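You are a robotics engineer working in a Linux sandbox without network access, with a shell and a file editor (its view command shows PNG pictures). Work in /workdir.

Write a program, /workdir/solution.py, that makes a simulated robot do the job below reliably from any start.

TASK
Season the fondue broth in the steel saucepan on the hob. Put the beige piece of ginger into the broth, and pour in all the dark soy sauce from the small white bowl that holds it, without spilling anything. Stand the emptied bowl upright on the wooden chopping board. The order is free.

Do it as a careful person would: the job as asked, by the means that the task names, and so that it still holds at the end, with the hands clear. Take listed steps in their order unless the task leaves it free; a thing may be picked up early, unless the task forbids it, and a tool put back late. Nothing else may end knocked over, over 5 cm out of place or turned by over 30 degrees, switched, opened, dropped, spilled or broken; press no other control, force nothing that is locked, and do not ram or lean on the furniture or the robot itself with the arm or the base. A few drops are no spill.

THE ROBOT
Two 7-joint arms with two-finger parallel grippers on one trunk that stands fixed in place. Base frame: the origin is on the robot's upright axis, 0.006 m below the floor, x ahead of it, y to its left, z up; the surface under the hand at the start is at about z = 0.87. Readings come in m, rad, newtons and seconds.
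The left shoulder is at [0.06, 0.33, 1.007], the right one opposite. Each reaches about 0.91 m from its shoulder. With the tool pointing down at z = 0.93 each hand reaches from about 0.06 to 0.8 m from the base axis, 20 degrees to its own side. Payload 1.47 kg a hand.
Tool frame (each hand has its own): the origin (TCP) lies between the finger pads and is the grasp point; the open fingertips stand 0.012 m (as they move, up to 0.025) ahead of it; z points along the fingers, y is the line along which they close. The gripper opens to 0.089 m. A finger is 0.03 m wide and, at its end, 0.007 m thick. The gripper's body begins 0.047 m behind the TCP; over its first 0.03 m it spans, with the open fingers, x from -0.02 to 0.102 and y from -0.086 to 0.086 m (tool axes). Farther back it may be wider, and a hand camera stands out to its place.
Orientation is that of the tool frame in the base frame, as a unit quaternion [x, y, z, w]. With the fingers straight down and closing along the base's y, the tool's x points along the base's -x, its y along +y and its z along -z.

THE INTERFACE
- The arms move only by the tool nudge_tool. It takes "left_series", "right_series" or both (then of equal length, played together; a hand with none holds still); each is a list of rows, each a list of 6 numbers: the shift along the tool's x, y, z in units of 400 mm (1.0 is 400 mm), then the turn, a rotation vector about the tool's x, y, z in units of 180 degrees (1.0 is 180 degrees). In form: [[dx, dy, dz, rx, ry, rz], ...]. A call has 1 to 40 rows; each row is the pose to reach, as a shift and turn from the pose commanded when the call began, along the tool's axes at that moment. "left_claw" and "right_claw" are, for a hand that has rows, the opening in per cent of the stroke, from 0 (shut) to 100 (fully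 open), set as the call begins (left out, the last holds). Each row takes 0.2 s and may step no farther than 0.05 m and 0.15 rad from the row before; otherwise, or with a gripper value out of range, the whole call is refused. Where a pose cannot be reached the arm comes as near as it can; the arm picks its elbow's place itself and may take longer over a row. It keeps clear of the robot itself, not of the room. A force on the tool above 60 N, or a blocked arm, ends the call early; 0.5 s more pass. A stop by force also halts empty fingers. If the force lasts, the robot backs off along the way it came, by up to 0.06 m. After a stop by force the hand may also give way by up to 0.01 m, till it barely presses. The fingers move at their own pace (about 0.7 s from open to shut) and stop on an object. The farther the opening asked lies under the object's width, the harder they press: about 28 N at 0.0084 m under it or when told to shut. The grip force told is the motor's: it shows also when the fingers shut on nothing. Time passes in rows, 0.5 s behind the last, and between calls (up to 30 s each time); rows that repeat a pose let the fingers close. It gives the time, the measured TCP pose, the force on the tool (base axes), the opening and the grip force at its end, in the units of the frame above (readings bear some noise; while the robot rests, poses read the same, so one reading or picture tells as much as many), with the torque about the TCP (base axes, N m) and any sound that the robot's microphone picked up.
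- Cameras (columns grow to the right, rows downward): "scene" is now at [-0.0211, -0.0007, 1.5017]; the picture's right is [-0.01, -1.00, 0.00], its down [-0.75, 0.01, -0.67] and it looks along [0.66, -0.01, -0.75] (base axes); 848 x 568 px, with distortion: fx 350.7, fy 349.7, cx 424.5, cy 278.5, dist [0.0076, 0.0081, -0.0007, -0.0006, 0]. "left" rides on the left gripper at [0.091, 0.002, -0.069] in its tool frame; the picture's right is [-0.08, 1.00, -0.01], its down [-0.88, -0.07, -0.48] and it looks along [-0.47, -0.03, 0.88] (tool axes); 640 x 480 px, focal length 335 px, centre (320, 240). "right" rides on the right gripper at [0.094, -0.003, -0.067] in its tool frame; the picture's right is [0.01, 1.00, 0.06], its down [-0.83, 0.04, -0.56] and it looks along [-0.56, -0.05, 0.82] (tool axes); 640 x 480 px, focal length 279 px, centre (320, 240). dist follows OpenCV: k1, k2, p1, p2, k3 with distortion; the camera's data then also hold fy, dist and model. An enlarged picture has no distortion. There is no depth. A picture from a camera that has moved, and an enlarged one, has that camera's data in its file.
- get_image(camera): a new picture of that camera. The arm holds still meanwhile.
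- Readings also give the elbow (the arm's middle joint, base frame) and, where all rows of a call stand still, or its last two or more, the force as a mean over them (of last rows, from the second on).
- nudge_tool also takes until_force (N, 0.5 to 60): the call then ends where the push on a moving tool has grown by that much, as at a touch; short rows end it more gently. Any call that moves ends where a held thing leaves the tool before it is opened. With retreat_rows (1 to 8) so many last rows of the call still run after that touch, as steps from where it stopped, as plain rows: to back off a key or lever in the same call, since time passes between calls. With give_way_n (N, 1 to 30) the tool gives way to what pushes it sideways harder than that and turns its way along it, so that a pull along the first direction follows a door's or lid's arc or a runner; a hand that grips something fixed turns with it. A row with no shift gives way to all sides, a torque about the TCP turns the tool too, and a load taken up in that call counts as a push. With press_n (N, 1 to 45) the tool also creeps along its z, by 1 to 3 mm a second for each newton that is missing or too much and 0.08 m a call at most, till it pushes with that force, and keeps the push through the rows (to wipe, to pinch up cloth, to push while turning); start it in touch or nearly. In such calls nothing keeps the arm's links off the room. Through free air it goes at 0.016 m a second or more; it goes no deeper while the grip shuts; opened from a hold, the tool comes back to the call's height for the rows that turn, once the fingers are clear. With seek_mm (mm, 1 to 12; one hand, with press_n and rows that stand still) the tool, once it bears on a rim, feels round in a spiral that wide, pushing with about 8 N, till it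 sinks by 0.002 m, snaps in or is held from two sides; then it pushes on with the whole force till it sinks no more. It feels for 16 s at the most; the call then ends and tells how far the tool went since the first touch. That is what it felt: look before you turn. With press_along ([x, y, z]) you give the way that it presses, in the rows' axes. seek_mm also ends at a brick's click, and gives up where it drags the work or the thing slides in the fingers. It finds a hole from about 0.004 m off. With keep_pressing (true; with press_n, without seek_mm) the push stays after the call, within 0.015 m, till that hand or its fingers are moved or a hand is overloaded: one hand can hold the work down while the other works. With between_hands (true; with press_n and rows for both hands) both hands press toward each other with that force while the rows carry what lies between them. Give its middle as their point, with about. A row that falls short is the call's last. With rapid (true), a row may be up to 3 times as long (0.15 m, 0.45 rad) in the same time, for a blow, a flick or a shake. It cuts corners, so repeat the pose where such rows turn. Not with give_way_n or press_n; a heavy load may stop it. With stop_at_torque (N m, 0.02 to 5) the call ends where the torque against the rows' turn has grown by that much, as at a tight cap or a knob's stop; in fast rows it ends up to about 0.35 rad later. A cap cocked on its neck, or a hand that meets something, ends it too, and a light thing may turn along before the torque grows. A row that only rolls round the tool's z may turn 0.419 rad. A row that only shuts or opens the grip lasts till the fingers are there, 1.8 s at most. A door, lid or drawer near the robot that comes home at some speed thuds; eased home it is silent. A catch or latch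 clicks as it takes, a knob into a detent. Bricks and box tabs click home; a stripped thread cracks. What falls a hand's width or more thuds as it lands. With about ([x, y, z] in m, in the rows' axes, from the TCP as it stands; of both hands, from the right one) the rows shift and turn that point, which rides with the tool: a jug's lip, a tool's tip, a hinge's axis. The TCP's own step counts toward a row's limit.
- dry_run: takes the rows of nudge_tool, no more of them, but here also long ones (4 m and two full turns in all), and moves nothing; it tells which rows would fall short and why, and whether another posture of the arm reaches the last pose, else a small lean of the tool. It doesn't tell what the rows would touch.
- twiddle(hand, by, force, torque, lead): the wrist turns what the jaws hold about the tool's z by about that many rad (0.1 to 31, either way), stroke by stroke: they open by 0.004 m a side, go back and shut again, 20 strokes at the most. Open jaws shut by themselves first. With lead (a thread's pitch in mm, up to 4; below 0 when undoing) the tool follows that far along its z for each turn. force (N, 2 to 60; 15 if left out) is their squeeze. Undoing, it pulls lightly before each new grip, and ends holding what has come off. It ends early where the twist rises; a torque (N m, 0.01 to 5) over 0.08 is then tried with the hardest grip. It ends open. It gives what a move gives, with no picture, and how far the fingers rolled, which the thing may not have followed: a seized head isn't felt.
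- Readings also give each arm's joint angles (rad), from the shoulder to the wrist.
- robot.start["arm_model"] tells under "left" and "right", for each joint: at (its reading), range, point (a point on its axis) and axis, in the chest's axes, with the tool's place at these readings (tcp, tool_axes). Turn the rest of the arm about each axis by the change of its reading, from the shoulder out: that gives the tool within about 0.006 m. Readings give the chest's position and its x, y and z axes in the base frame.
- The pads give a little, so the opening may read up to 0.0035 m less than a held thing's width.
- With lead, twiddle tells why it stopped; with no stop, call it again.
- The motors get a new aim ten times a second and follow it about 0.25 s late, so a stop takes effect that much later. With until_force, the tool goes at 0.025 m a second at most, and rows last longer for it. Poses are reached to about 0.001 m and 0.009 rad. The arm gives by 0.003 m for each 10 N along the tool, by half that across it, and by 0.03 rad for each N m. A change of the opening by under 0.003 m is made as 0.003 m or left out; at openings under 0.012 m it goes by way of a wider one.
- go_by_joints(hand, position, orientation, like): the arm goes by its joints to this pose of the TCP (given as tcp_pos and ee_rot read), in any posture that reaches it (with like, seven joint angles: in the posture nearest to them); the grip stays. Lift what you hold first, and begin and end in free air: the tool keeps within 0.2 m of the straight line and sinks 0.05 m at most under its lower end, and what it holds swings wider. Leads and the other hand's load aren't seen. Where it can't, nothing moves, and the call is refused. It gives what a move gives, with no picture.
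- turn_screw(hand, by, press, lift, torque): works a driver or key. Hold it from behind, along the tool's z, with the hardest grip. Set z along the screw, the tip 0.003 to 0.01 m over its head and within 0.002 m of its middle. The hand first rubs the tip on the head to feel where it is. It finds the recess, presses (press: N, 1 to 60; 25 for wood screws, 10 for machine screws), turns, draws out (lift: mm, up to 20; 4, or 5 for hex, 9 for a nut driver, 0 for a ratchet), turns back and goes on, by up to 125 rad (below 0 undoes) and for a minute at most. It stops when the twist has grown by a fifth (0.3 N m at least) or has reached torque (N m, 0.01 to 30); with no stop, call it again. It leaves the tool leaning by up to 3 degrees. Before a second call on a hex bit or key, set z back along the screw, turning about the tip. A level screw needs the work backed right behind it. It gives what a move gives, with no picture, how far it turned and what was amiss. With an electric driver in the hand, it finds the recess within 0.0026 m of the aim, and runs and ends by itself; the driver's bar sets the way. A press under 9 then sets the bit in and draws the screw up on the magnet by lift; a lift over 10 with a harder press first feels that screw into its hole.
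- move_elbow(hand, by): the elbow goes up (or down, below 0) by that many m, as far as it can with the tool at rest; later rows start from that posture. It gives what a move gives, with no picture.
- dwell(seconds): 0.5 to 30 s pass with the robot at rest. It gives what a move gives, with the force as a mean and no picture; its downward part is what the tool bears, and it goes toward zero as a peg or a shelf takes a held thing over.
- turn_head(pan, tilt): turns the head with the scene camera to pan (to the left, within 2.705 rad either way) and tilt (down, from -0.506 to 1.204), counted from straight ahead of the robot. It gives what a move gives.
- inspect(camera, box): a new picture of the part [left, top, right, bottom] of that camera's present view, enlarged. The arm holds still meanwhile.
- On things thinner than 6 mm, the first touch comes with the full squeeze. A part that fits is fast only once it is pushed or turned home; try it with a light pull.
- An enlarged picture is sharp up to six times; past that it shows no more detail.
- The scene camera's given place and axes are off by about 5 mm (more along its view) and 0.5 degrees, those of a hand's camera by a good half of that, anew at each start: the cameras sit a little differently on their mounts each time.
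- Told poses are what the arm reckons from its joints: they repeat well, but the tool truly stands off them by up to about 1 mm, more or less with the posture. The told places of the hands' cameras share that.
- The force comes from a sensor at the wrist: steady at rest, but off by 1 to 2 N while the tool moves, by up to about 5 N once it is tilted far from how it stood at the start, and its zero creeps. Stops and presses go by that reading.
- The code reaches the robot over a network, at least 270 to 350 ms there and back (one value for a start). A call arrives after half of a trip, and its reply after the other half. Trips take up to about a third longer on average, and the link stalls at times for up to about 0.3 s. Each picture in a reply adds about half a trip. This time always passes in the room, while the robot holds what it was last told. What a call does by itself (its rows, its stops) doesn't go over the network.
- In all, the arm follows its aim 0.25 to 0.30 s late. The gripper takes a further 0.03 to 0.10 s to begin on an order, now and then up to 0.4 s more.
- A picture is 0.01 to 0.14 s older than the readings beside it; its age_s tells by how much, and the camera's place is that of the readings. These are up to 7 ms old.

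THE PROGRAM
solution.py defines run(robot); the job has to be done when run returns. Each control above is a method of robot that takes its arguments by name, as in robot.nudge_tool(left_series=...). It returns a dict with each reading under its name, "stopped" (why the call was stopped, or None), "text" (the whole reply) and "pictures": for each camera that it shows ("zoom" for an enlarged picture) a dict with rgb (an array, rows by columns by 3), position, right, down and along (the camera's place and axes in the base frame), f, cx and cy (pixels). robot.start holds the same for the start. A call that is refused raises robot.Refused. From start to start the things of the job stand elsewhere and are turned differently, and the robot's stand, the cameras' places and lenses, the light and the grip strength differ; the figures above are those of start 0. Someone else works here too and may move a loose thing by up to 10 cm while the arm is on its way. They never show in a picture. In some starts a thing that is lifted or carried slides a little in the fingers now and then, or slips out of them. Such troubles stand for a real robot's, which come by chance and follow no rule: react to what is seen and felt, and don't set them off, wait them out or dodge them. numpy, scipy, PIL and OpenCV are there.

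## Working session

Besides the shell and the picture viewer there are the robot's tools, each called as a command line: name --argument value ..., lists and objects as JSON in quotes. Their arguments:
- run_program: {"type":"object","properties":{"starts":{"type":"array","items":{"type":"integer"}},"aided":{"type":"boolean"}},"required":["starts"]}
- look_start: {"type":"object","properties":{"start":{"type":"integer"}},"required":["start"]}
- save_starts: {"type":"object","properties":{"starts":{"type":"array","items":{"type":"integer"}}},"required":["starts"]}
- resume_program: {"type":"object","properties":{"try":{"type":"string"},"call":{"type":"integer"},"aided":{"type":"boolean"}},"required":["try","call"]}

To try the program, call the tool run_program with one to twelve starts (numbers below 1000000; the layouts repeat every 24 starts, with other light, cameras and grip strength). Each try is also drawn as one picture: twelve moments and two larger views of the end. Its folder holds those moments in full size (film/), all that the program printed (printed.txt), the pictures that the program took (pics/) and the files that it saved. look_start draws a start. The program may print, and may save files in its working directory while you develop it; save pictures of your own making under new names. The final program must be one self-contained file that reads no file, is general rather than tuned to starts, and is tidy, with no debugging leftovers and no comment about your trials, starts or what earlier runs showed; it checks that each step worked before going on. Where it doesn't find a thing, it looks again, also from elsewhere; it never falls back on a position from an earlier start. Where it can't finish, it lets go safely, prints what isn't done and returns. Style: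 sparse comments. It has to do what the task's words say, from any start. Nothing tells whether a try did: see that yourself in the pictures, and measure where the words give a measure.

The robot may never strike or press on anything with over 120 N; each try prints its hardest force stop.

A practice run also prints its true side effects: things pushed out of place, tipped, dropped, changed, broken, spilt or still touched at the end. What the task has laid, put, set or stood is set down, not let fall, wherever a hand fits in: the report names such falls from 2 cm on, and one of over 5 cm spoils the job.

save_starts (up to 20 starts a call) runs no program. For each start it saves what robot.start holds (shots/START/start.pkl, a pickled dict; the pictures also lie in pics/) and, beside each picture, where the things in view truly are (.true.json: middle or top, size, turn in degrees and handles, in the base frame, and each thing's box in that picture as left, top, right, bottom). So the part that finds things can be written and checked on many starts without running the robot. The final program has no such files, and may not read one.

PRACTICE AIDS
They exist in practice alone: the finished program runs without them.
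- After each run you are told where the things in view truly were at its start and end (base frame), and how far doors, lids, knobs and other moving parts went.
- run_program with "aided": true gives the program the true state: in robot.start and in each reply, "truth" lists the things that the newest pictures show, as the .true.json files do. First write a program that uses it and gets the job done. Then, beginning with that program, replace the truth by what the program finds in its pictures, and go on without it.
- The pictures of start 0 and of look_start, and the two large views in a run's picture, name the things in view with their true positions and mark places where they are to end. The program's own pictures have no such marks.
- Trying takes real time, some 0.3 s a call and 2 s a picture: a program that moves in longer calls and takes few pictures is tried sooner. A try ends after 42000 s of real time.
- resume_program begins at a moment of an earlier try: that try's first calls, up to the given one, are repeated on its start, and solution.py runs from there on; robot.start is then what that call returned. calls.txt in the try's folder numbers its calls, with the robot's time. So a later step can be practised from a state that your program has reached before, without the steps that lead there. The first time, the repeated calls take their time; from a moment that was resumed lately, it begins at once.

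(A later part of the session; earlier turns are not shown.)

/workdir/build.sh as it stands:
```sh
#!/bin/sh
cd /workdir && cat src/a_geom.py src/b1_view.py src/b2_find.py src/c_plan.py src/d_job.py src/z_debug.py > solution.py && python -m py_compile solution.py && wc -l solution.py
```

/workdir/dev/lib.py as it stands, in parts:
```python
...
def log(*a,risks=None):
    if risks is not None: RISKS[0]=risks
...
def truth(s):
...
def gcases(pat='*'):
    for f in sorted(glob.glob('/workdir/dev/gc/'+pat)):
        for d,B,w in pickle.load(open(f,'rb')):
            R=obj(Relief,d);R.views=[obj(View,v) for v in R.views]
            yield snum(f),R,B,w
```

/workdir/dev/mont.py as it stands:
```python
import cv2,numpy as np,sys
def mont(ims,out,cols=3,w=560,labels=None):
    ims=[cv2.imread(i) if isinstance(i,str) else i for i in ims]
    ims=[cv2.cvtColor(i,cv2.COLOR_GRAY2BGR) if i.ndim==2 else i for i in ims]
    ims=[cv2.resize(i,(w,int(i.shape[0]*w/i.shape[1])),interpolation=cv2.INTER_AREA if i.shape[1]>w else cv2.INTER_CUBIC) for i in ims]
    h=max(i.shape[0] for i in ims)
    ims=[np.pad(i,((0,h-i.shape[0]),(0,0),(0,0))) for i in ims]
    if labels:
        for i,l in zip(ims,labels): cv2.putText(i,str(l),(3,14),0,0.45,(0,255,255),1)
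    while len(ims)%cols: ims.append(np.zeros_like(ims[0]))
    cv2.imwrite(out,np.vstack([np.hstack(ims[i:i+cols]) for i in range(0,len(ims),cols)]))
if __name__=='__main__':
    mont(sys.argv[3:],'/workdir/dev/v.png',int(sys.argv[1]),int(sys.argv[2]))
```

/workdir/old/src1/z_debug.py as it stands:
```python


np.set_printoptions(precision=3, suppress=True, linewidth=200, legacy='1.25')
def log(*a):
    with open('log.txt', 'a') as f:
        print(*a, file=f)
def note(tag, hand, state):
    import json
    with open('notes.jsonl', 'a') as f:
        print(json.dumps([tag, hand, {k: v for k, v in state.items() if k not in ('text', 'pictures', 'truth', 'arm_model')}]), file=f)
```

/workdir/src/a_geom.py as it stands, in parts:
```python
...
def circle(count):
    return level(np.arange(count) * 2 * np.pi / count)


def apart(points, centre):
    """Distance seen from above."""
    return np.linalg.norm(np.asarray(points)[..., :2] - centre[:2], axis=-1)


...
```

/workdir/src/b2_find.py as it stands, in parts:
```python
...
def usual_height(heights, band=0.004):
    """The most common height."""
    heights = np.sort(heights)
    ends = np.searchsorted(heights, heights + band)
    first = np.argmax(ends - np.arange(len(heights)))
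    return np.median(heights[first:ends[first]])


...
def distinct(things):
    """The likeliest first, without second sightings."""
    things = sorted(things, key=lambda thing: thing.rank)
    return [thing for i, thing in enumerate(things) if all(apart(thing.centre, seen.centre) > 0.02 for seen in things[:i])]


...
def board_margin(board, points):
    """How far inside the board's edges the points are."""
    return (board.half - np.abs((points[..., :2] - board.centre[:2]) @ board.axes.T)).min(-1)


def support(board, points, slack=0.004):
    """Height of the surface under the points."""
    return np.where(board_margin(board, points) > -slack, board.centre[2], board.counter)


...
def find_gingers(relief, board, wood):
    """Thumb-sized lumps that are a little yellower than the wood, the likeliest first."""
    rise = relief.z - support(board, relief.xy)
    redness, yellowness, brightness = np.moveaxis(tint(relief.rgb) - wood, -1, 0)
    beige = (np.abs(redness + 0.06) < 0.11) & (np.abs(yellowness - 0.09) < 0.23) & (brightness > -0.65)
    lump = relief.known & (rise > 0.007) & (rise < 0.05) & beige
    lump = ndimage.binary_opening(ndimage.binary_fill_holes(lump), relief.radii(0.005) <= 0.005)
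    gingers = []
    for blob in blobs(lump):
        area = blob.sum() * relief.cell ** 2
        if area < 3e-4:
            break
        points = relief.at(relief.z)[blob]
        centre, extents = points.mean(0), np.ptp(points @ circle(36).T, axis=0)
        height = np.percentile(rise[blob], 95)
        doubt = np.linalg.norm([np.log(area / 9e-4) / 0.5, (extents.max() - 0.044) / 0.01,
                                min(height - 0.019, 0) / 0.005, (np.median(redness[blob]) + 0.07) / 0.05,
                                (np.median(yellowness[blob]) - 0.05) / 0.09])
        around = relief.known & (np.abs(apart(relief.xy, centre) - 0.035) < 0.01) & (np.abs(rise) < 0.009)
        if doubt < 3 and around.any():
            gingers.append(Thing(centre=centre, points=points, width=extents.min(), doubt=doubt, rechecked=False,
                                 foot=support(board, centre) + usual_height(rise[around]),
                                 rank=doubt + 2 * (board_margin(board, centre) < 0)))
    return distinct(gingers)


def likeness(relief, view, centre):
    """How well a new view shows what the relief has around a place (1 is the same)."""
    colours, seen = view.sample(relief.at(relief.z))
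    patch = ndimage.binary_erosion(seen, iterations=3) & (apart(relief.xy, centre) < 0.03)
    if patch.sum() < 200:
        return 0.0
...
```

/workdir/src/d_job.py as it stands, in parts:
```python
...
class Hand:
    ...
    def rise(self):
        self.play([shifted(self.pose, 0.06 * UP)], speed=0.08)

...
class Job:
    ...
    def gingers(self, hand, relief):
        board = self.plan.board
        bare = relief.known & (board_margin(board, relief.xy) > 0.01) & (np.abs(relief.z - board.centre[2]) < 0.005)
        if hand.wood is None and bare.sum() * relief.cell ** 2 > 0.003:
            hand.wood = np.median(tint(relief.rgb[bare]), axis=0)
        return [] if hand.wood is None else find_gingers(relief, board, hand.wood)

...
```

```bash
cd /workdir && cat src/c_plan.py
```

```text
# ---------------------------------------------------------------- planning

def shortfall(value, wanted):
    """0 where a margin is as wanted, 1 where it is gone, more beyond."""
    return np.maximum(1 - value / wanted, 0) ** 2


def cheapest(options):
    return min(options, key=lambda option: option.cost)


def pan_distance(points, pan):
    """Distance to the pan's wall and to the broth in it."""
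    out = apart(points, pan.centre) - pan.radius
    wall = np.hypot(np.maximum(np.abs(out) - 0.004, 0), np.maximum(points[..., 2] - pan.centre[2], 0))
    return np.where(out < 0, np.minimum(wall, points[..., 2] - pan.broth + 0.02), wall)


def bowl_spheres(bowl, lean):
    """The bowl as spheres in the frame of a tool that holds it across the rim."""
    centres = np.vstack([circle(12) * (bowl.radius - 0.005) - 0.003 * UP,
                         circle(12) * 0.6 * bowl.radius - (bowl.height - 0.01) * UP, -0.008 * UP])
    return np.c_[centres @ axes_of(make_pose(UP, 0, lean)), [0.008] * 24 + [0.018]]


def pouring_path(bowl, pan, lean, slant, heading, inset, tilt):
    """Poses that tip the bowl over a lip, slant off straight ahead, kept above one spot in the pan."""
    tilts = np.linspace(0, tilt, 15)
    upright = axes_of(make_pose(UP, 0, lean))
    gravity = (np.sin(tilts)[:, None] * level(slant) - np.cos(tilts)[:, None] * UP) @ upright
    path = np.zeros((len(tilts), 6))
    path[:, 3] = heading
    path[:, 4] = np.arccos(gravity[:, 2])
    path[:, 5] = np.arctan2(gravity[:, 1], -gravity[:, 0])
    lip = bowl.radius * level(slant) @ upright
    path[:, :3] = pan.centre - inset * level(heading) - axes_of(path) @ lip
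    # Whatever is not well inside the rim has to stay above it, and so above the pan's handle.
    spheres = np.vstack([hand_spheres(2 * bowl.radius), bowl_spheres(bowl, lean)])
    centres = placed(spheres, path)
    inside = pan.radius - 0.02 - apart(centres, pan.centre) - spheres[:, 3]
    floor = pan.centre[2] + 0.02 - np.clip(inside, 0, 0.02)
    rise = np.maximum((floor + spheres[:, 3] - centres[..., 2]).max(1), 0.008)
    rise[0] = max(rise[0], bowl.height + 0.03)
    path[:, 2] += rise
    return path


def descent(pose, height):
    return [shifted(pose, rise * UP) for rise in np.linspace(height, 0, 4)]


def finger_depth(width, lean):
    """How far the fingertips reach below the TCP."""
    return fingertip(width) * np.cos(lean) + 0.015 * np.sin(lean)


def best_grasp(grasps):
    """Weighs each grasp with what it costs onward, at the pan; if that is too much, the thing is passed on."""
    passing = min(grasp.onward for grasp in grasps) + 2.5
    best = min(grasps, key=lambda grasp: 2 * grasp.cost + min(grasp.onward, passing))
    best.direct = best.onward < passing
    log('grasp', best.hand.name, best.path[-1], best.cost, best.onward, best.direct)
    if max(best.cost, passing) > OUT_OF_REACH:
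        raise Trouble("the work is out of reach")
    return best


class Planner:
    """Keeps a map of the room, and chooses poses within reach that keep clear of it."""

    def __init__(self, board, pan, tops):
        self.board, self.pan = board, pan
        neighbours = cKDTree(tops * [1, 1, 0.4])
        self.chart(tops[neighbours.query(neighbours.data, [9])[0][:, 0] < 0.02])

    def chart(self, tops):
        raised = tops[:, 2] > support(self.board, tops, 0.02) + 0.009
        self.tops = tops[raised & (tops[:, 0] > 0.25) & (apart(tops, self.pan.centre) > self.pan.radius + 0.025)]
        columns = np.vstack([self.tops - drop * UP for drop in np.arange(0, 0.3, 0.015)])
        self.obstacles = cKDTree(columns[columns[:, 2] > self.board.counter])

    def redraw(self, relief):
        """Takes over what a close look shows; tall things are beyond its range."""
        covered = cKDTree(relief.xy[relief.known]).query(self.tops[:, :2], distance_upper_bound=0.003)[0] < 1
        tall = self.tops[:, 2] > self.board.centre[2] + 0.08
        self.chart(np.vstack([self.tops[tall | ~covered], relief.tops]))

    def erase(self, points, reach):
        self.chart(self.tops[cKDTree(np.atleast_2d(points)[:, :2]).query(self.tops[:, :2])[0] > reach])

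    def gap(self, centres, radii):
        things = np.minimum(self.obstacles.query(centres, distance_upper_bound=0.14)[0], 0.14)
        board = np.hypot(np.minimum(board_margin(self.board, centres), 0),
                         np.maximum(centres[..., 2] - self.board.centre[2] + 0.006, 0))
        return (np.min([things, board, pan_distance(centres, self.pan)], axis=0) - radii).min(-1)

    def best(self, hand, options, spheres, margin, lasting=0):
        """The least risky of the options (extra cost, path); a risk of 1 means a touch."""
        extras, paths = (np.array(part) for part in zip(*options))
        poses = paths.reshape(-1, 6)
        joints, reserve = hand.arm.solve(poses)
        risks = [0.5 * shortfall(reserve, 0.04) + np.where(reserve < 0.006, OUT_OF_REACH + 1 - 100 * reserve, 0),
                 2 * shortfall(self.gap(*hand.arm.links(joints)), 0.04),
                 shortfall(self.gap(placed(spheres, poses), spheres[:, 3]), margin)]
        for pose in hand.mishaps:
            risks.append(1.5 * (np.abs(poses - pose) < [0.02, 0.02, 0.02, 0.3, 0.3, 0.3]).all(1))
        risks = np.reshape(risks, (-1, *paths.shape[:2]))
        costs = extras + (risks.max(2) + lasting * risks.mean(2)).sum(0)
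        log('', risks=risks[:, costs.argmin()].max(1))
        return Thing(hand=hand, cost=costs.min(), path=paths[costs.argmin()])

    def route(self, hand, goal):
        """Waypoints up, across and down, no higher than needed."""
        ends = np.array([hand.pose, goal])
        lowest = max(ends[:, 2].min(), min(ends[:, 2].max(), self.pan.centre[2] + 0.06))
        options = []
        for lift, pull in product([0, 0.02, 0.04, 0.07, 0.1, 0.14, 0.19, 0.25, 0.32], (0, 0.6)):
            rises = np.maximum(lowest + lift - ends[:, 2:3], 0)
            up, over = ends + np.c_[rises * (UP - pull * level(hand.arm.heading_to(ends))), np.zeros((2, 3))]
            legs = np.linspace(hand.pose, up, 4), np.linspace(up, over, 16), np.linspace(over, goal, 4)
            options.append((2 * lift + 0.1 * pull, np.vstack(legs)))
        way = self.best(hand, options, hand.spheres(), 0.025, lasting=0.7)
        log('  route', way.cost, way.path[4], way.path[-4], RISKS[0])
        return [way.path[4], way.path[-4], goal]

    def lookouts(self, hand, place):
        """Three poses, a little apart, from which the camera sees a place past the hand and its load."""
        ahead = hand.arm.heading_to(place)
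        leans, back = ([hand.load.lean], 0.13) if hand.load else ([hand.pitch, 0.85], 0)
        options = []
        for lean, turn, rise, short in product(leans, (-0.8, -0.4, 0, 0.4, 0.8), (0, 0.03, 0.07), (0, 0.04)):
            along, across = level(ahead + turn + np.array([0, np.pi / 2]))
            eye = [*place[:2], self.board.centre[2] + 0.225 + rise] - (back + short) * along
            pose = hand.camera_at(eye, ahead + turn, lean)
            extra = 0.5 * (lean - leans[0]) + 0.1 * turn ** 2 + 4 * (rise + short)
            options.append((extra, [shifted(pose, step) for step in (0.025 * across, -0.025 * across, -0.045 * along)]))
        return self.best(hand, options, hand.spheres(STROKE), 0.025)

    def pour(self, hand, bowl, lean, tilt=1.8):
        ahead = hand.arm.heading_to(self.pan.centre)
        options = []
        for slant, turn, inset in product((-0.63, -0.45, 0.45, 0.63), np.linspace(-0.52, 0.52, 5), (0, 0.015, 0.03)):
            extra = 0.5 * abs(slant) + 0.2 * turn ** 2 + 300 * inset ** 2
            options.append((extra, pouring_path(bowl, self.pan, lean, slant, ahead + turn, inset, tilt)))
        return self.best(hand, options, hand_spheres(2 * bowl.radius), 0.015)

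    def dip(self, hand, width):
        """A way down into the pan that ends with the fingertips just over the broth."""
        pan = self.pan
        ahead = hand.arm.heading_to(pan.centre)
        options = []
        for lean, turn, inset in product(np.linspace(0.18, 0.93, 6), np.linspace(-0.9, 0.9, 5), np.linspace(0, 0.036, 4)):
            point = pan.centre - inset * level(ahead + turn)
            point[2] = pan.broth + 0.009 + finger_depth(width, lean)
            extra = 0.2 * lean ** 2 + 0.1 * turn ** 2 + inset
            options.append((extra, descent(make_pose(point, ahead + turn, lean), pan.centre[2] + 0.065 - point[2])))
        return self.best(hand, options, hand_spheres(width + 0.015), 0.02)

    def reach_down(self, hand, point, lean, opening):
        ahead = hand.arm.heading_to(point)
        options = [(0.15 * turn ** 2, descent(make_pose(point, ahead + turn, lean), 0.06))
                   for turn in np.linspace(-1.05, 1.05, 17)]
        return self.best(hand, options, hand_spheres(opening), 0.012)

    def bowl_grasp(self, hands, bowl, to_pour):
        grasps = []
        for hand, lean in product(hands, (0.65, 0.8, 0.95, 1.05)):
            grasp = self.reach_down(hand, bowl.centre, lean, STROKE)
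            grasp.onward = (lean - 0.95) ** 2 + (self.pour(hand, bowl, lean).cost if to_pour else 0)
            grasps.append(grasp)
        return best_grasp(grasps)

    def ginger_grasp(self, hands, ginger):
        grasps = []
        for hand in hands:
            onward = self.dip(hand, ginger.width).cost
            for turn in np.radians(np.arange(-110, 111, 10)):
                heading = hand.arm.heading_to(ginger.centre) + turn
                across = level(heading + np.pi / 2)
                extent = (ginger.points - ginger.centre) @ across
                width, middle = np.ptp(extent), ginger.centre + across * (extent.max() + extent.min()) / 2
                opening = min(width + 0.022, STROKE)
                options = []
                for lean in (0, 0.2, 0.4, 0.6):
                    middle[2] = ginger.foot + 0.005 + finger_depth(width, lean)
                    pose = make_pose(middle - 0.012 * np.sin(lean) * level(heading), heading, lean)
                    options.append((50 * (width - ginger.width) + lean ** 2 + 0.03 * turn ** 2, descent(pose, 0.05)))
                grasp = self.best(hand, options, hand_spheres(opening), 0.008)
                grasp.width, grasp.opening, grasp.onward = width, opening, onward
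                grasps.append(grasp)
        return best_grasp(grasps)

    def free_spot(self, hand, near):
        """A way down with the hand's load to a clear spot of the board, well inside its edges."""
        load = hand.load
        spots = Sheet(self.board.centre, 0.25, 0.01).at(self.board.centre[2] + load.height).reshape(-1, 3)
        room = np.minimum(cKDTree(self.tops[:, :2]).query(spots[:, :2])[0], 1) - BOWL_RADIUS
        costs = 2 * shortfall(room, 0.03) + 2 * shortfall(board_margin(self.board, spots) - 0.03, 0.04)
        costs += 3 * apart(spots, near)
        ways = []
        for _ in range(12):
            spot = spots[costs.argmin()]
            ways.append(self.reach_down(hand, spot, load.lean, load.opening))
            ways[-1].cost += costs.min()
            costs[apart(spots, spot) < 0.025] = np.inf
        return cheapest(ways)
```

```bash
cd /workdir && cat src/d_job.py src/z_debug.py
```

```text
# ---------------------------------------------------------------- the robot

class Hand:
    """One arm with its gripper and camera."""

    def __init__(self, robot, name):
        self.robot, self.name, self.state = robot, name, robot.start
        self.arm = Arm(robot.start, name)
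        picture = robot.start["pictures"][name]
        self.camera = (picture["position"] - self.tcp) @ self.tool
        self.pitch = np.arccos(picture["along"] @ self.tool[:, 2])
        self.rest = make_pose([0.34, 0.42 * SIDE[name], 1.28], 0.3 * SIDE[name], 0.42)
        self.pose = self.load = self.mount_error = self.wood = None
        self.mishaps = []

    @property
    def tcp(self):
        return np.array(self.state[self.name + "_tcp_pos"])

    @property
    def tool(self):
        return Rotation.from_quat(self.state[self.name + "_ee_rot"]).as_matrix()

    @property
    def width(self):
        return self.state[self.name + "_grip_width"]

    @property
    def holding(self):
        return self.load is not None and self.width > self.load.least_width

    def spheres(self, opening=None):
        if self.load:
            return np.vstack([hand_spheres(self.width), self.load.spheres])
        return hand_spheres(opening or self.width)

    def camera_at(self, eye, heading, lean):
        pose = make_pose(eye, heading, lean)
        return shifted(pose, -axes_of(pose) @ self.camera)

    def unfold(self):
        """Brings the camera on top, in the posture that the planner reckons with."""
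        for y in (0.25, 0.34, 0.42):
            pose = make_pose([0.36, y * SIDE[self.name], 1.3], 0, 0.42)
            try:
                self.state = self.robot.go_by_joints(
                    hand=self.name, position=pose[:3].tolist(), like=self.arm.solve(pose[None])[0][0].tolist(),
                    orientation=Rotation.from_matrix(axes_of(pose)).as_quat().tolist())
            except self.robot.Refused:
                continue
            if not self.state["stopped"]:
                self.pose = pose
                return
        raise Trouble(f"the {self.name} arm can't take its working posture")

    def play(self, path, speed=0.2, spin=0.65, opening=None, **options):
        """Follows waypoints; returns why the move ended early, or None."""
        poses = resample([self.pose, *path], 0.2 * speed, 0.2 * spin)
        if opening is not None:
            options[self.name + "_claw"] = float(np.clip(100 * opening / STROKE, 0, 100))
        for part in np.array_split(poses, (len(poses) + 39) // 40):
            turns = Rotation.from_matrix(self.tool.T @ axes_of(part)).as_rotvec()
            options[self.name + "_series"] = np.c_[(part[:, :3] - self.tcp) @ self.tool / 0.4, turns / np.pi].tolist()
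            self.state = self.robot.nudge_tool(**options)
            misses = (np.linalg.norm(poses[:, :3] - self.tcp, axis=1)
                      + 0.1 * Rotation.from_matrix(self.tool.T @ axes_of(poses)).magnitude())
            reached = np.linalg.norm(part[-1, :3] - self.tcp) < 0.008 and misses.min() < 0.012
            log('  move', self.name, part[-1], len(part), 'err', 1000 * (self.tcp - part[-1, :3]), 'w', self.width, self.state[self.name + '_force'], self.state['stopped'], reached, self.state['time'])
            if self.state["stopped"] or not reached:
                self.pose = np.r_[self.tcp, poses[misses.argmin(), 3:]]
                return self.state["stopped"] or "the arm fell short"
            self.pose = part[-1]
        return None

    def move(self, path, **options):
        stopped = self.play(path, **options)
        if self.load and not self.holding:
            raise Trouble(f"the {self.load.name} slipped out")
        if stopped:
            self.mishaps.append(self.pose)
            raise Trouble(stopped)

    def grip(self, opening):
        self.play([self.pose], opening=opening)

    def rise(self):
        self.play([shifted(self.pose, 0.06 * UP)], speed=0.08)

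    def let_go(self):
        self.grip(self.load.opening)
        self.load = None
        self.rise()

    def shot(self):
        note('shot', self.name, self.state)
        return self.robot.get_image(camera=self.name)["pictures"][self.name], self.tcp, self.tool

    def view(self, masked=True):
        return View(*self.shot(), self.spheres() if masked else np.zeros((0, 4)), self.mount_error)

    def scan(self, lane):
        """Views from high above, along a zigzag; the first ones look back toward the robot."""
        shots = []
        for x, y in zip(np.linspace(0.32, 0.67, 8), cycle([lane, lane - 0.045])):
            lean = np.interp(x, [0.42, 0.5], [0.05, 0.58])
            self.move([self.camera_at([x, y * SIDE[self.name], 1.4], 0, lean)], opening=STROKE)
            shots.append((*self.shot(), self.spheres()))
        self.move([self.rest])
        if self.mount_error is None:
            self.mount_error = mount_error([View(*shot, np.zeros(3)) for shot in shots], self.width)
        return [View(*shot, self.mount_error) for shot in shots]


class Job:
    def __init__(self, robot):
        self.robot = robot
        self.hands = [Hand(robot, name) for name in SIDE]
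        self.lanes = cycle([0.25, 0.36, 0.18])
        self.plan = None
        self.leads = {"bowl": [], "ginger": []}
        self.left_at = {}
        self.tipped = self.dipped = False
        self.done = set()

    # Looking

    def retire(self, hands):
        for hand in hands:
            if hand.pose is None:
                hand.unfold()
            if not np.allclose(hand.pose, hand.rest):
                hand.move(self.plan.route(hand, hand.rest) if self.plan else [hand.rest])

    def travel(self, hand, goal, opening=None):
        self.retire(other for other in self.hands if other is not hand)
        hand.move(self.plan.route(hand, goal), speed=0.1 if hand.load else 0.2, opening=opening)

    def survey(self):
        self.retire(self.hands)
        lane = next(self.lanes)
        scans = [hand.scan(lane) for hand in self.hands]
        cloud = stereo_cloud([pair for views in scans for pair in zip(views, views[1:])], 0.75, 1.17, 0.005)
        relief = Relief(sum(scans, []), cloud, [0.6, 0], 0.7, 0.005)
        board = find_board(relief)
        pan = board and find_pan(relief, board.counter)
        if not pan:
            raise Trouble("the saucepan isn't seen" if board else "the board isn't seen")
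        self.plan = Planner(board, pan, relief.tops)
        bowls, gingers = [], []
        for hand, views in zip(self.hands, scans):
            relief = Relief(views, cloud, board.centre, 0.45, 0.0025)
            bowls += self.sauce_bowls(relief)
            gingers += self.gingers(hand, relief)
        self.leads = {"bowl": distinct(bowls), "ginger": distinct(gingers)}
        log('survey', board, pan, [h.mount_error for h in self.hands], self.leads['bowl'], [(g.centre, g.doubt) for g in gingers])

    def lead(self, name):
        """The likeliest place of a thing that hasn't been tried yet."""
        if not self.leads[name]:
            self.survey()
        if not self.leads[name]:
            raise Trouble(f"the {name} isn't seen")
        return self.leads[name].pop(0)

    def look(self, hand, place):
        views = []
        for pose in self.plan.lookouts(hand, place).path:
            self.travel(hand, pose, None if hand.load else STROKE)
            views.append(hand.view())
        top = self.plan.board.centre[2]
        cloud = stereo_cloud([(views[i], views[i - 1]) for i in range(3)], top - 0.04, top + 0.09, 0.0015)
        relief = Relief(views, cloud, place, 0.15, 0.0015)
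        self.plan.redraw(relief)
        keep('relief', relief, self.plan)
        return relief

    def sauce_bowls(self, relief):
        """Bowls with sauce in them, or near where the hand left the sauce bowl."""
        log('bowls', find_bowls(relief, self.plan.board))
        return [bowl for bowl in find_bowls(relief, self.plan.board)
                if bowl.sauce > 0.2 and not self.tipped
                or "bowl" in self.left_at and apart(bowl.centre, self.left_at["bowl"]) < 0.13]

    def gingers(self, hand, relief):
        board = self.plan.board
        bare = relief.known & (board_margin(board, relief.xy) > 0.01) & (np.abs(relief.z - board.centre[2]) < 0.005)
        if hand.wood is None and bare.sum() * relief.cell ** 2 > 0.003:
            hand.wood = np.median(tint(relief.rgb[bare]), axis=0)
        return [] if hand.wood is None else find_gingers(relief, board, hand.wood)

    def confirm(self, name, place, found):
        """The thing as a close look shows it, if it is at the place."""
        if found and apart(found[0].centre, place) < 0.03:
            self.leads[name] = found[:1]
            return found[0]
        self.leads[name][:0] = found[:1]
        raise Trouble(f"the {name} isn't where it was expected")

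    def see_bowl(self, hand, place):
        bowl = self.confirm("bowl", place, self.sauce_bowls(self.look(hand, place)))
        if bowl.sauce > 0.1:
            self.tipped = False
            self.done.discard(POUR)
        if self.tipped and board_margin(self.plan.board, bowl.centre) > 0.025:
            self.done.add(STAND)
        return bowl

    def hover_over_pan(self, hand, choose):
        """Goes above the pan and checks its place there; returns the path chosen for it."""
        for _ in range(4):
            old = self.plan.pan
            self.travel(hand, choose().path[0])
            pan = measure_pan([hand.view()], [*old.centre, old.radius], [0.11, 0.11, 0.003, 0])
            if not pan:
                self.leads = {name: [] for name in self.leads}
                break
            self.plan.pan = pan
            way = choose()
            log('way', way.cost, way.path[0], way.path[-1])
            if way.cost > OUT_OF_REACH:
                break
            if apart(pan.centre, old.centre) < 0.015:
                self.travel(hand, way.path[0])
                return way.path
        raise Trouble("the saucepan isn't where it was expected")

    # Handling

    def pick_up(self, grasp, load, squeeze):
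        hand = grasp.hand
        hand.grip(squeeze)
        hand.load, load.lean, load.origin = load, grasp.path[-1, 4], grasp.path
        self.left_at[load.name] = hand.tcp
        if not hand.holding or hand.width > load.opening - 0.008:
            hand.mishaps.append(hand.pose)
            hand.let_go()
            raise Trouble(f"the fingers missed the {load.name}")
        hand.move(grasp.path[:1], speed=0.06)

    def lower_load(self, hand, path):
        """Lowers the load till it touches; returns how far above the path's end that was."""
        self.travel(hand, path[0])
        hand.play([shifted(path[-1], -0.012 * UP)], speed=0.02, until_force=4)
        self.left_at[hand.load.name] = hand.tcp
        return hand.tcp[2] - path[-1, 2]

    def set_down(self, hand, near):
        name = hand.load.name
        for _ in range(4):
            spot = self.plan.free_spot(hand, near).path[-1, :3]
            self.look(hand, spot)
            way = self.plan.free_spot(hand, near)
            log('spot', spot, way.path[-1], way.cost)
            if apart(way.path[-1], spot) > 0.04:
                continue
            if self.lower_load(hand, way.path) < 0.016 or not hand.holding:
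                hand.let_go()
                return self.left_at[name]
            hand.mishaps.append(hand.pose)
            hand.rise()
        raise Trouble(f"there is no free spot for the {name}")

    def pour(self, hand, bowl):
        lean = hand.load.lean
        for tilt in (1.8, 2.05):
            path = self.hover_over_pan(hand, lambda: self.plan.pour(hand, bowl, lean, tilt))
            self.tipped = True
            try:
                hand.move(path[:5], spin=0.5)
                hand.move(path[5:12], spin=0.25)
                hand.move(path[12:], spin=0.4)
                self.robot.dwell(seconds=2.5)
            finally:
                hand.play(path[np.abs(path - hand.pose).sum(1).argmin()::-1])
            if not hand.holding:
                raise Trouble("the bowl slipped out")
            if sauce_in_hand(hand.view(masked=False), bowl, lean) < 0.04:
                if bowl.sauce > 0.1:
                    self.done.add(POUR)
                return

    def handle_bowl(self):
        lead = self.lead("bowl")
        self.plan.erase(lead.centre, lead.radius + 0.014)
        bowl = self.see_bowl(self.plan.bowl_grasp(self.hands, lead, not self.tipped).hand, lead.centre)
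        if STAND in self.done:
            return
        self.plan.erase(bowl.centre, bowl.radius + 0.008)
        grasp = self.plan.bowl_grasp(self.hands, bowl, not self.tipped)
        hand = grasp.hand
        self.travel(hand, grasp.path[0], STROKE)
        check_bowl(hand.view(), bowl)
        hand.move(grasp.path[-1:], speed=0.03, until_force=5)
        check_bowl(hand.view(), bowl)
        squeeze = 2 * bowl.radius - 0.011
        self.pick_up(grasp, Thing(name="bowl", spheres=bowl_spheres(bowl, grasp.path[-1, 4]), height=bowl.height,
                                  opening=STROKE, least_width=squeeze + 0.001), squeeze)
        if grasp.direct and not self.tipped:
            self.pour(hand, bowl)
        bowl.centre = self.set_down(hand, bowl.centre if grasp.direct else BETWEEN_ARMS)
        self.see_bowl(hand, bowl.centre)

    def check_broth(self, hand):
        """Looks into the pan from two places for the floating ginger."""
        views = []
        for step in (0, 0.02):
            pose = self.plan.dip(hand, 0.04).path[0]
            self.travel(hand, shifted(pose, step * (UP - level(pose[3]))), STROKE)
            views.append(hand.view())
        log('floating', floating_area(views, self.plan.pan))
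        if floating_area(views, self.plan.pan) > 2e-4:
            self.done.add(GINGER)

    def handle_ginger(self):
        if "ginger" in self.left_at and apart(self.left_at["ginger"], self.plan.pan.centre) < self.plan.pan.radius + 0.02:
            self.check_broth(cheapest(self.plan.dip(hand, 0.04) for hand in self.hands).hand)
            if GINGER in self.done or self.dipped:
                return
        lead = self.lead("ginger")
        self.plan.erase(lead.points, 0.01)
        hand = self.plan.ginger_grasp(self.hands, lead).hand
        relief = self.look(hand, lead.centre)
        log('gingers', [(g.centre, g.doubt, g.width, g.foot) for g in self.gingers(hand, relief)])
        ginger = self.confirm("ginger", lead.centre, [g for g in self.gingers(hand, relief) if g.doubt < 2.4])
        self.plan.erase(ginger.points, 0.006)
        grasp = self.plan.ginger_grasp(self.hands, ginger)
        hand = grasp.hand
        self.travel(hand, grasp.path[0], grasp.opening)
        ginger.rechecked = True
        like = likeness(relief, hand.view(), ginger.centre)
        log('like', like)
        if like < 0.35 and not (lead.rechecked and apart(lead.centre, ginger.centre) < 0.004):
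            raise Trouble("the ginger may have moved")
        hand.move(grasp.path[-1:], speed=0.03, until_force=5)
        self.pick_up(grasp, Thing(name="ginger", spheres=np.array([[-0.012, 0, 0.016, 0.016], [0.012, 0, 0.016, 0.016]]),
                                  height=grasp.path[-1, 2] - ginger.foot, opening=grasp.opening, least_width=0.012), 0)
        if not grasp.direct:
            self.set_down(hand, BETWEEN_ARMS)
            self.leads["ginger"] = []
            return
        path = self.hover_over_pan(hand, lambda: self.plan.dip(hand, hand.width))
        hand.move(path[-1:], speed=0.03, until_force=6)
        hand.grip(hand.width + 0.015)
        hand.load, self.left_at["ginger"], self.dipped = None, hand.tcp, True
        hand.move(path[:1], speed=0.08)
        self.check_broth(hand)

    # The whole job

    def recover(self):
        """Frees the hands after a step went wrong."""
        for hand in self.hands:
            if hand.holding:
                hand.rise()
                self.lower_load(hand, hand.load.origin)
            if hand.load:
                self.left_at[hand.load.name] = hand.tcp
                hand.let_go()
            elif self.plan and hand.tcp[2] < self.plan.pan.centre[2]:
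                hand.rise()

    def attempt(self, step):
        try:
            self.recover()
            step()
            return True
        except (Trouble, self.robot.Refused) as trouble:
            print(f"A step failed: {trouble}")
            log('TROUBLE', trouble)
            return False

    def run(self):
        for goal, step in ((STAND, self.handle_bowl), (GINGER, self.handle_ginger)):
            for _ in range(9):
                if goal not in self.done:
                    self.attempt(step)
        if not any(self.attempt(lambda: self.retire(self.hands)) for _ in range(3)):
            print("Not done: clear the hands")
        for goal in (POUR, STAND, GINGER):
            print("Done:" if goal in self.done else "Not done:", goal)


def run(robot):
    Job(robot).run()


np.set_printoptions(precision=3, suppress=True, linewidth=200, legacy='1.25')
RISKS = [0]
def log(*a, risks=None):
    if risks is not None:
        RISKS[0] = risks
        return
    with open('log.txt', 'a') as f:
        print(*a, file=f)
def note(tag, hand, state):
    import json
    with open('notes.jsonl', 'a') as f:
        print(json.dumps([tag, hand, {k: v for k, v in state.items() if k not in ('text', 'pictures', 'truth', 'arm_model')}]), file=f)
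KEPT = []
def keep(tag, relief, plan):
    KEPT.append(tag)
    top = plan.board.centre[2]
    h = cv2.applyColorMap(np.clip((relief.z - top + 0.025) / 0.115 * 255, 0, 255).astype('u1'), cv2.COLORMAP_TURBO) * relief.known[..., None]
    m = relief.rgb[..., ::-1].copy()
    c = np.round((plan.tops[:, :2] - relief.corner) / relief.cell).astype(int)
    c = c[((c >= 0) & (c < relief.size)).all(1)]
    m[c[:, 0], c[:, 1]] = (0, 0, 255)
    cv2.imwrite(f'{tag}{len(KEPT)}.png', np.hstack([a[::-1, ::-1] for a in (relief.rgb[..., ::-1], h.astype('u1'), m)]))
```

```bash
cd /workdir && cat dev/lib.py dev/lg.sh dev/t17.py dev/t18.py dev/gcollect.py dev/t14.py; ls runs; ls dev
```

```text
import sys,json,glob,pickle,time,re,os
import numpy as np,cv2
from mont import mont
for f in sorted(glob.glob('/workdir/src/[a-d]*.py')): exec(compile(open(f).read(),f,'exec'))
np.set_printoptions(precision=3,suppress=True,linewidth=200,legacy='1.25')
RISKS=[0]
def log(*a,risks=None):
    if risks is not None: RISKS[0]=risks
def keep(*a): pass
def note(*a): pass
def loadpic(f):
    p=json.load(open(f[:-4]+'.json'));p['rgb']=cv2.imread(f)[...,::-1].copy();return p
def cam(p): return np.array(p['position']),np.array([p['right'],p['down'],p['along']]).T
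def oldview(f,width=0.089):
    s=int(re.search(r'start(\d+)',f).group(1));h=f[:-4].split('_')[-1]
    st=pickle.load(open(f'/workdir/shots/{s}/start.pkl','rb'))
    c0,C0=cam(st['pictures'][h]);p=loadpic(f);c,C=cam(p)
    R0=Rotation.from_quat(st[h+'_ee_rot']).as_matrix();sp=hand_spheres(width)
    cen=(st[h+'_tcp_pos']+sp[:,:3]@R0.T-c0)@C0@C.T+c
    return View(p,cen,sp[:,3])
def hcol(h,lo,hi):
    im=cv2.applyColorMap(np.clip(np.nan_to_num((h-lo)/(hi-lo))*255,0,255).astype('u1'),cv2.COLORMAP_TURBO);im[np.isnan(h)]=0
    return im[::-1,::-1].copy()
def truth(s):
    T={}
    for k in (s%24,s%24+24):
        for f in glob.glob(f'/workdir/shots/{k}/pics/*.true.json'):
            for t in json.load(open(f))['things']: T[t['name']]=t
    t=T['saucepan'];r=t['size'][1]/2
    c=np.array(t['centre'])-(t['size'][0]/2-r)*level(np.radians(t['yaw']));c[2]=t['foot_top_z'][1]
    T['pan']=np.r_[c,r]
    t=T['small sauce bowl'];T['bowl']=np.r_[t['centre'][:2],t['foot_top_z'][1],np.mean(t['size'][:2])/2]
    T['ginger']=np.array(T['ginger piece']['centre']);T['board']=np.array(T['chopping board']['top'])
    return T
def notes(d):
    N=[json.loads(l) for l in open(d+'/notes.jsonl')]
    fs=[f for f in sorted(glob.glob(d+'/pics/*.png')) if '/000_' not in f];out=[]
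    for tag,h,st in N:
        if tag=='truth': out[-1].truth=st;continue
        out.append(Thing(tag=tag,hand=h,file=fs[len(out)],p=np.array(st[h+'_tcp_pos']),R=Rotation.from_quat(st[h+'_ee_rot']).as_matrix(),w=st[h+'_grip_width'],state=st))
    return out
def view(n,err=np.zeros(3),extra=None):
    sp=hand_spheres(n.w)
    return View(loadpic(n.file),n.p,n.R,sp if extra is None else np.vstack([sp,extra]),err)
def snum(d): return int(re.search(r'start(\d+)',d).group(1))

class FakeRobot:
    Refused=RuntimeError
    def __init__(s,n): s.start=pickle.load(open(f'/workdir/shots/{n if n<40 else n%24}/start.pkl','rb'))
def job_after_survey(d):
    N=notes(d);J=Job(FakeRobot(snum(d)));f='/workdir/dev/cache/'+os.path.basename(d)
    parts=dict(left=N[:8],right=N[8:16])
    if not os.path.exists(f):
        E={h:mount_error([view(n) for n in parts[h]],parts[h][0].w) for h in SIDE}
        sc=[[view(n,E[h]) for n in parts[h]] for h in SIDE]
        pickle.dump((E,stereo_cloud([p for v in sc for p in zip(v,v[1:])],0.75,1.17,0.005).astype('f4')),open(f,'wb'))
    E,c=pickle.load(open(f,'rb'))
    for h in J.hands:
        h.pose=h.rest;h.mount_error=E[h.name];h.scan=lambda lane,h=h:[view(n,E[h.name]) for n in parts[h.name]]
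    g=globals();old=g['stereo_cloud'];g['stereo_cloud']=lambda *a:c
    try: J.survey()
    finally: g['stereo_cloud']=old
    J.N=N;J.E=E
    return J
def close_relief(J,i,place,extra=None):
    U=[view(n,J.E[n.hand],extra) for n in J.N[i:i+3]];top=J.plan.board.centre[2]
    return Relief(U,stereo_cloud([(U[k],U[k-1]) for k in range(3)],top-0.04,top+0.09,0.0015),place,0.15,0.0015)
mm=lambda v:np.round(1000*np.asarray(v)).astype(int)
def obj(c,d):
    o=c.__new__(c);o.__dict__.update(d);return o
def gcases(pat='*'):
    for f in sorted(glob.glob('/workdir/dev/gc/'+pat)):
        for d,B,w in pickle.load(open(f,'rb')):
            R=obj(Relief,d);R.views=[obj(View,v) for v in R.views]
            yield snum(f),R,B,w
#!/bin/sh
# compact log view
grep -v '^  route\|^bowls\|^survey\|^       \[\|^pan score' /workdir/runs/$1/log.txt | sed -E 's/stopped in row ([0-9]+) \([a-z]+ hand\): (.{22}).* (True|False)/STOP \1 \2 \3/; s/ None True//; s/  +/ /g; s/\[ /[/g; s/err \[([^]]*)\]/e[\1]/; s/([0-9]\.[0-9])[0-9]{1,2}(( -?[0-9]+\.[0-9]*)* ?\] w)/\1\2/; s/move left/L/; s/move right/R/' | cut -c1-190
from lib import *
A={True:[],False:[]}
for s,R,B,w in gcases():
    T=truth(s)
    for g in find_gingers(R,B,w):
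        if board_margin(B,g.centre)<0 and R.cell>0.002: continue
        ok=apart(g.centre,T['ginger'])<0.02 or (s==58 and apart(g.centre,np.array([0.763,0.044]))<0.01)
        c=np.round((g.centre[:2]-R.corner)/R.cell).astype(int);n=int(0.05/R.cell)
        cut=lambda a:cv2.resize(np.pad(a,((n,n),(n,n),(0,0)))[c[0]:c[0]+2*n,c[1]:c[1]+2*n][::-1,::-1].copy(),(90,90))
        h=hcol(np.where(R.known,R.z,np.nan),B.centre[2]-0.01,B.centre[2]+0.05)[::-1,::-1]
        A[bool(ok)].append((np.hstack([cut(R.rgb[...,::-1]),cut(h)]),f"{s}{'S' if R.cell>0.002 else 'C'} {g.doubt:.1f} {'T' if ok else 'F'}"))
L=A[True]+A[False];print(len(A[True]),len(A[False]))
mont([a for a,b in L],'v.png',10,180,[b for a,b in L])
from lib import *
rows=[]
for s,R,B,w in gcases():
    T=truth(s)
    rise=R.z-support(B,R.xy);red,yel,bri=np.moveaxis(tint(R.rgb)-w,-1,0)
    for g in find_gingers(R,B,w):
        ok=apart(g.centre,T['ginger'])<0.02 or (s==58 and apart(g.centre,np.array([0.763,0.044]))<0.01)
        c=tuple(np.round((g.points[:,:2]-R.corner)/R.cell).astype(int).T);out=apart(R.xy,g.centre)
        disc=R.known&(out<0.028)
        dome=np.corrcoef(rise[disc],np.maximum(1-(out[disc]/0.022)**2,0))[0,1]
        ext=np.ptp(g.points@circle(36).T,axis=0)
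        rows.append((ok,R.cell<0.002,board_margin(B,g.centre)>0,s,len(c[0])*R.cell**2*1e6,1000*ext.max(),1000*ext.min(),1000*np.percentile(rise[c],95),np.median(red[c]),np.median(yel[c]),np.percentile(bri[c],75),np.percentile(bri[c],75)-np.median(bri[R.known&(abs(out-0.035)<0.01)]),dome,np.corrcoef(rise[c],-out[c])[0,1]))
A=np.array(rows,float);np.set_printoptions(precision=2)
print('area len wid h red yel bri relbri dome round')
for close in (0,1):
    for ok,on in ((1,1),(0,1),(0,0)):
        X=A[(A[:,0]==ok)&(A[:,1]==close)&(A[:,2]==on)][:,4:];print('close',close,'ok',ok,'on',on,len(X));print(np.percentile(X,[0,10,50,90,100],axis=0))
print(A[(A[:,0]==0)&(A[:,-2]>0.6)])
from lib import *
import lib
os.makedirs('gc',exist_ok=True)
for d in sys.argv[1:]:
    out='gc/'+os.path.basename(d)
    if os.path.exists(out): continue
    got=[];orig=lib.find_gingers
    def spy(R,B,w):
        got.append((R,B,w));return orig(R,B,w)
    lib.find_gingers=spy
    J=job_after_survey(d);N=J.N;T=truth(snum(d))
    i=16
    while i<len(N)-2:
        a,b,c=N[i:i+3]
        if abs(np.linalg.norm(a.p-b.p)-0.05)<0.003 and abs(np.linalg.norm(a.p-c.p)-0.0515)<0.003 and a.w>0.085 and a.p[2]<1.2:
            eye=(np.array(loadpic(a.file)['position'])+loadpic(b.file)['position'])/2
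            R=close_relief(J,i,eye);R.t=a.state['time'];J.gingers(J.hands[a.hand=='right'],R);i+=3
        else: i+=1
    lib.find_gingers=orig
    pickle.dump([(dict(vars(R),views=[vars(v) for v in R.views]),B,w) for R,B,w in got],open(out,'wb'))
from lib import *
ims=[]
for d in sys.argv[1:]:
    if not os.path.exists('cache/'+d): job_after_survey('../runs/'+d)
    E,c=pickle.load(open('cache/'+d,'rb'))
    S=Sheet([0.6,0],0.7,0.005);ims.append(hcol(S.heights(c,0.75),0.8,1.17)[40:250])
mont(ims,'v.png',4,460,sys.argv[1:])
003_start0
004_start16
005_start0
005_start16
006_start1
006_start10
006_start12
006_start13
006_start17
006_start18
006_start19
006_start22
006_start24
006_start3
006_start5
006_start6
007_start5
008_start13
008_start5
009_start48
009_start50
009_start51
009_start52
009_start55
009_start57
009_start58
009_start62
009_start67
009_start68
009_start70
009_start71
010_start50
cache
cams.py
gc
gcollect.py
geo.py
lg.sh
lib.py
m0.png
m1.png
m2.png
m3.png
mont.py
t1.py
t10.py
t11.py
t12.py
t13.py
t14.py
t15.py
t16.py
t17.py
t18.py
t2.py
t3.py
t4.py
t5.py
t6.py
t7.py
t8.py
t9.py
t9b.py
tab.py
v.png
```

```bash
cd /workdir && python - <<'EOF'
import re
p='src/b2_find.py';s=open(p).read()
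old=s[s.index("        points = relief.at(relief.z)[blob]\n"):s.index("    return distinct(gingers)")]
new='''        points = relief.at(relief.z)[blob]
        centre, extents = points.mean(0), np.ptp(points @ circle(36).T, axis=0)
        out = np.where(relief.known, apart(relief.xy, centre), np.inf)
        around = (np.abs(out - 0.035) < 0.01) & (np.abs(rise) < 0.009)
        if not around.any() or out.min() > 0.01:
            continue
        dome = np.corrcoef(rise[out < 0.028], -np.minimum(out[out < 0.028], 0.022) ** 2)[0, 1]
        doubt = np.linalg.norm([np.log(area / 1.35e-3) / 0.3,
                                (extents.max() - 0.05) / 0.008,
                                (np.percentile(rise[blob], 95) - 0.0205) / 0.005,
                                min(dome - 0.78, 0) / 0.15,
                                (np.median(redness[blob]) + 0.05) / 0.035,
                                (np.median(yellowness[blob]) - 0.05) / 0.06,
                                min(np.percentile(brightness[blob], 75) - 0.3, 0) / 0.12])
        if doubt < GD:
            gingers.append(Thing(centre=centre, points=points, width=extents.min(), doubt=doubt, rechecked=False,
                                 foot=support(board, centre) + usual_height(rise[around]),
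                                 rank=doubt + 2 * (board_margin(board, centre) < 0)))
'''
s=s.replace(old,new);open(p,'w').write(s)
EOF
cat > dev/t19.py <<'EOF'
from lib import *
import lib
lib.GD=7
rows=[]
for s,R,B,w in gcases():
    T=truth(s);G=find_gingers(R,B,w)
    for g in G:
        ok=apart(g.centre,T['ginger'])<0.02 or (s==58 and apart(g.centre,np.array([0.763,0.044]))<0.01)
        rows.append((ok,R.cell<0.002,board_margin(B,g.centre)>0,s,g.doubt))
A=np.array(rows,float);np.set_printoptions(precision=1)
for close in (0,1):
    for ok,on in ((1,1),(0,1),(0,0)):
        X=A[(A[:,0]==ok)&(A[:,1]==close)&(A[:,2]==on)];X=X[np.argsort(X[:,4])];print('close',close,'ok',ok,'on',on,len(X));print(X[:,4]);print(X[:,3].astype(int))
EOF
cd dev && time python t19.py
```

```text
close 0 ok 1 on 1 24
[0.5 0.5 0.7 0.7 0.8 0.9 0.9 1.  1.1 1.1 1.1 1.1 1.1 1.3 1.3 1.4 1.4 1.5 1.6 1.6 1.6 1.7 1.7 1.8]
[55 57 62 71 71 51 62 51 67 57 70 67 70 68 58 68 48 50 52 52 55 48 58 50]
close 0 ok 0 on 1 20
[4.4 4.4 4.6 5.1 5.2 5.3 5.6 5.7 5.8 5.9 6.1 6.5 6.6 6.6 6.7 6.7 6.8 6.8 6.9 6.9]
[68 67 52 50 67 68 71 55 48 71 58 58 70 62 71 58 71 52 51 52]
close 0 ok 0 on 0 21
[3.8 3.8 4.  4.1 4.2 4.4 4.6 4.7 4.7 5.1 5.1 5.5 5.6 5.6 6.1 6.4 6.5 6.6 6.7 6.7 6.7]
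[52 57 58 55 70 58 70 55 50 50 70 48 62 68 57 57 55 70 67 58 70]
close 1 ok 1 on 1 36
[0.3 0.3 0.4 0.4 0.4 0.5 0.5 0.6 0.6 0.7 0.7 0.7 0.8 0.8 0.9 0.9 1.  1.  1.  1.2 1.2 1.2 1.3 1.4 1.4 1.5 1.5 1.6 1.6 1.9 2.1 2.1 2.4 2.6 3.2 3.3]
[70 70 51 51 70 70 70 50 62 52 52 58 67 57 50 68 62 50 68 71 68 50 51 58 55 48 57 57 52 71 52 71 71 71 52 62]
close 1 ok 0 on 1 18
[4.9 5.2 5.3 5.6 5.9 5.9 6.1 6.1 6.2 6.2 6.2 6.3 6.4 6.5 6.6 6.9 7.  7. ]
[67 67 68 57 52 55 57 67 57 67 67 67 68 52 67 58 70 57]
close 1 ok 0 on 0 5
[4.6 4.7 4.7 5.4 5.5]
[50 68 58 50 51]
real	0m1.940s
user	0m1.519s
sys	0m0.520s
```

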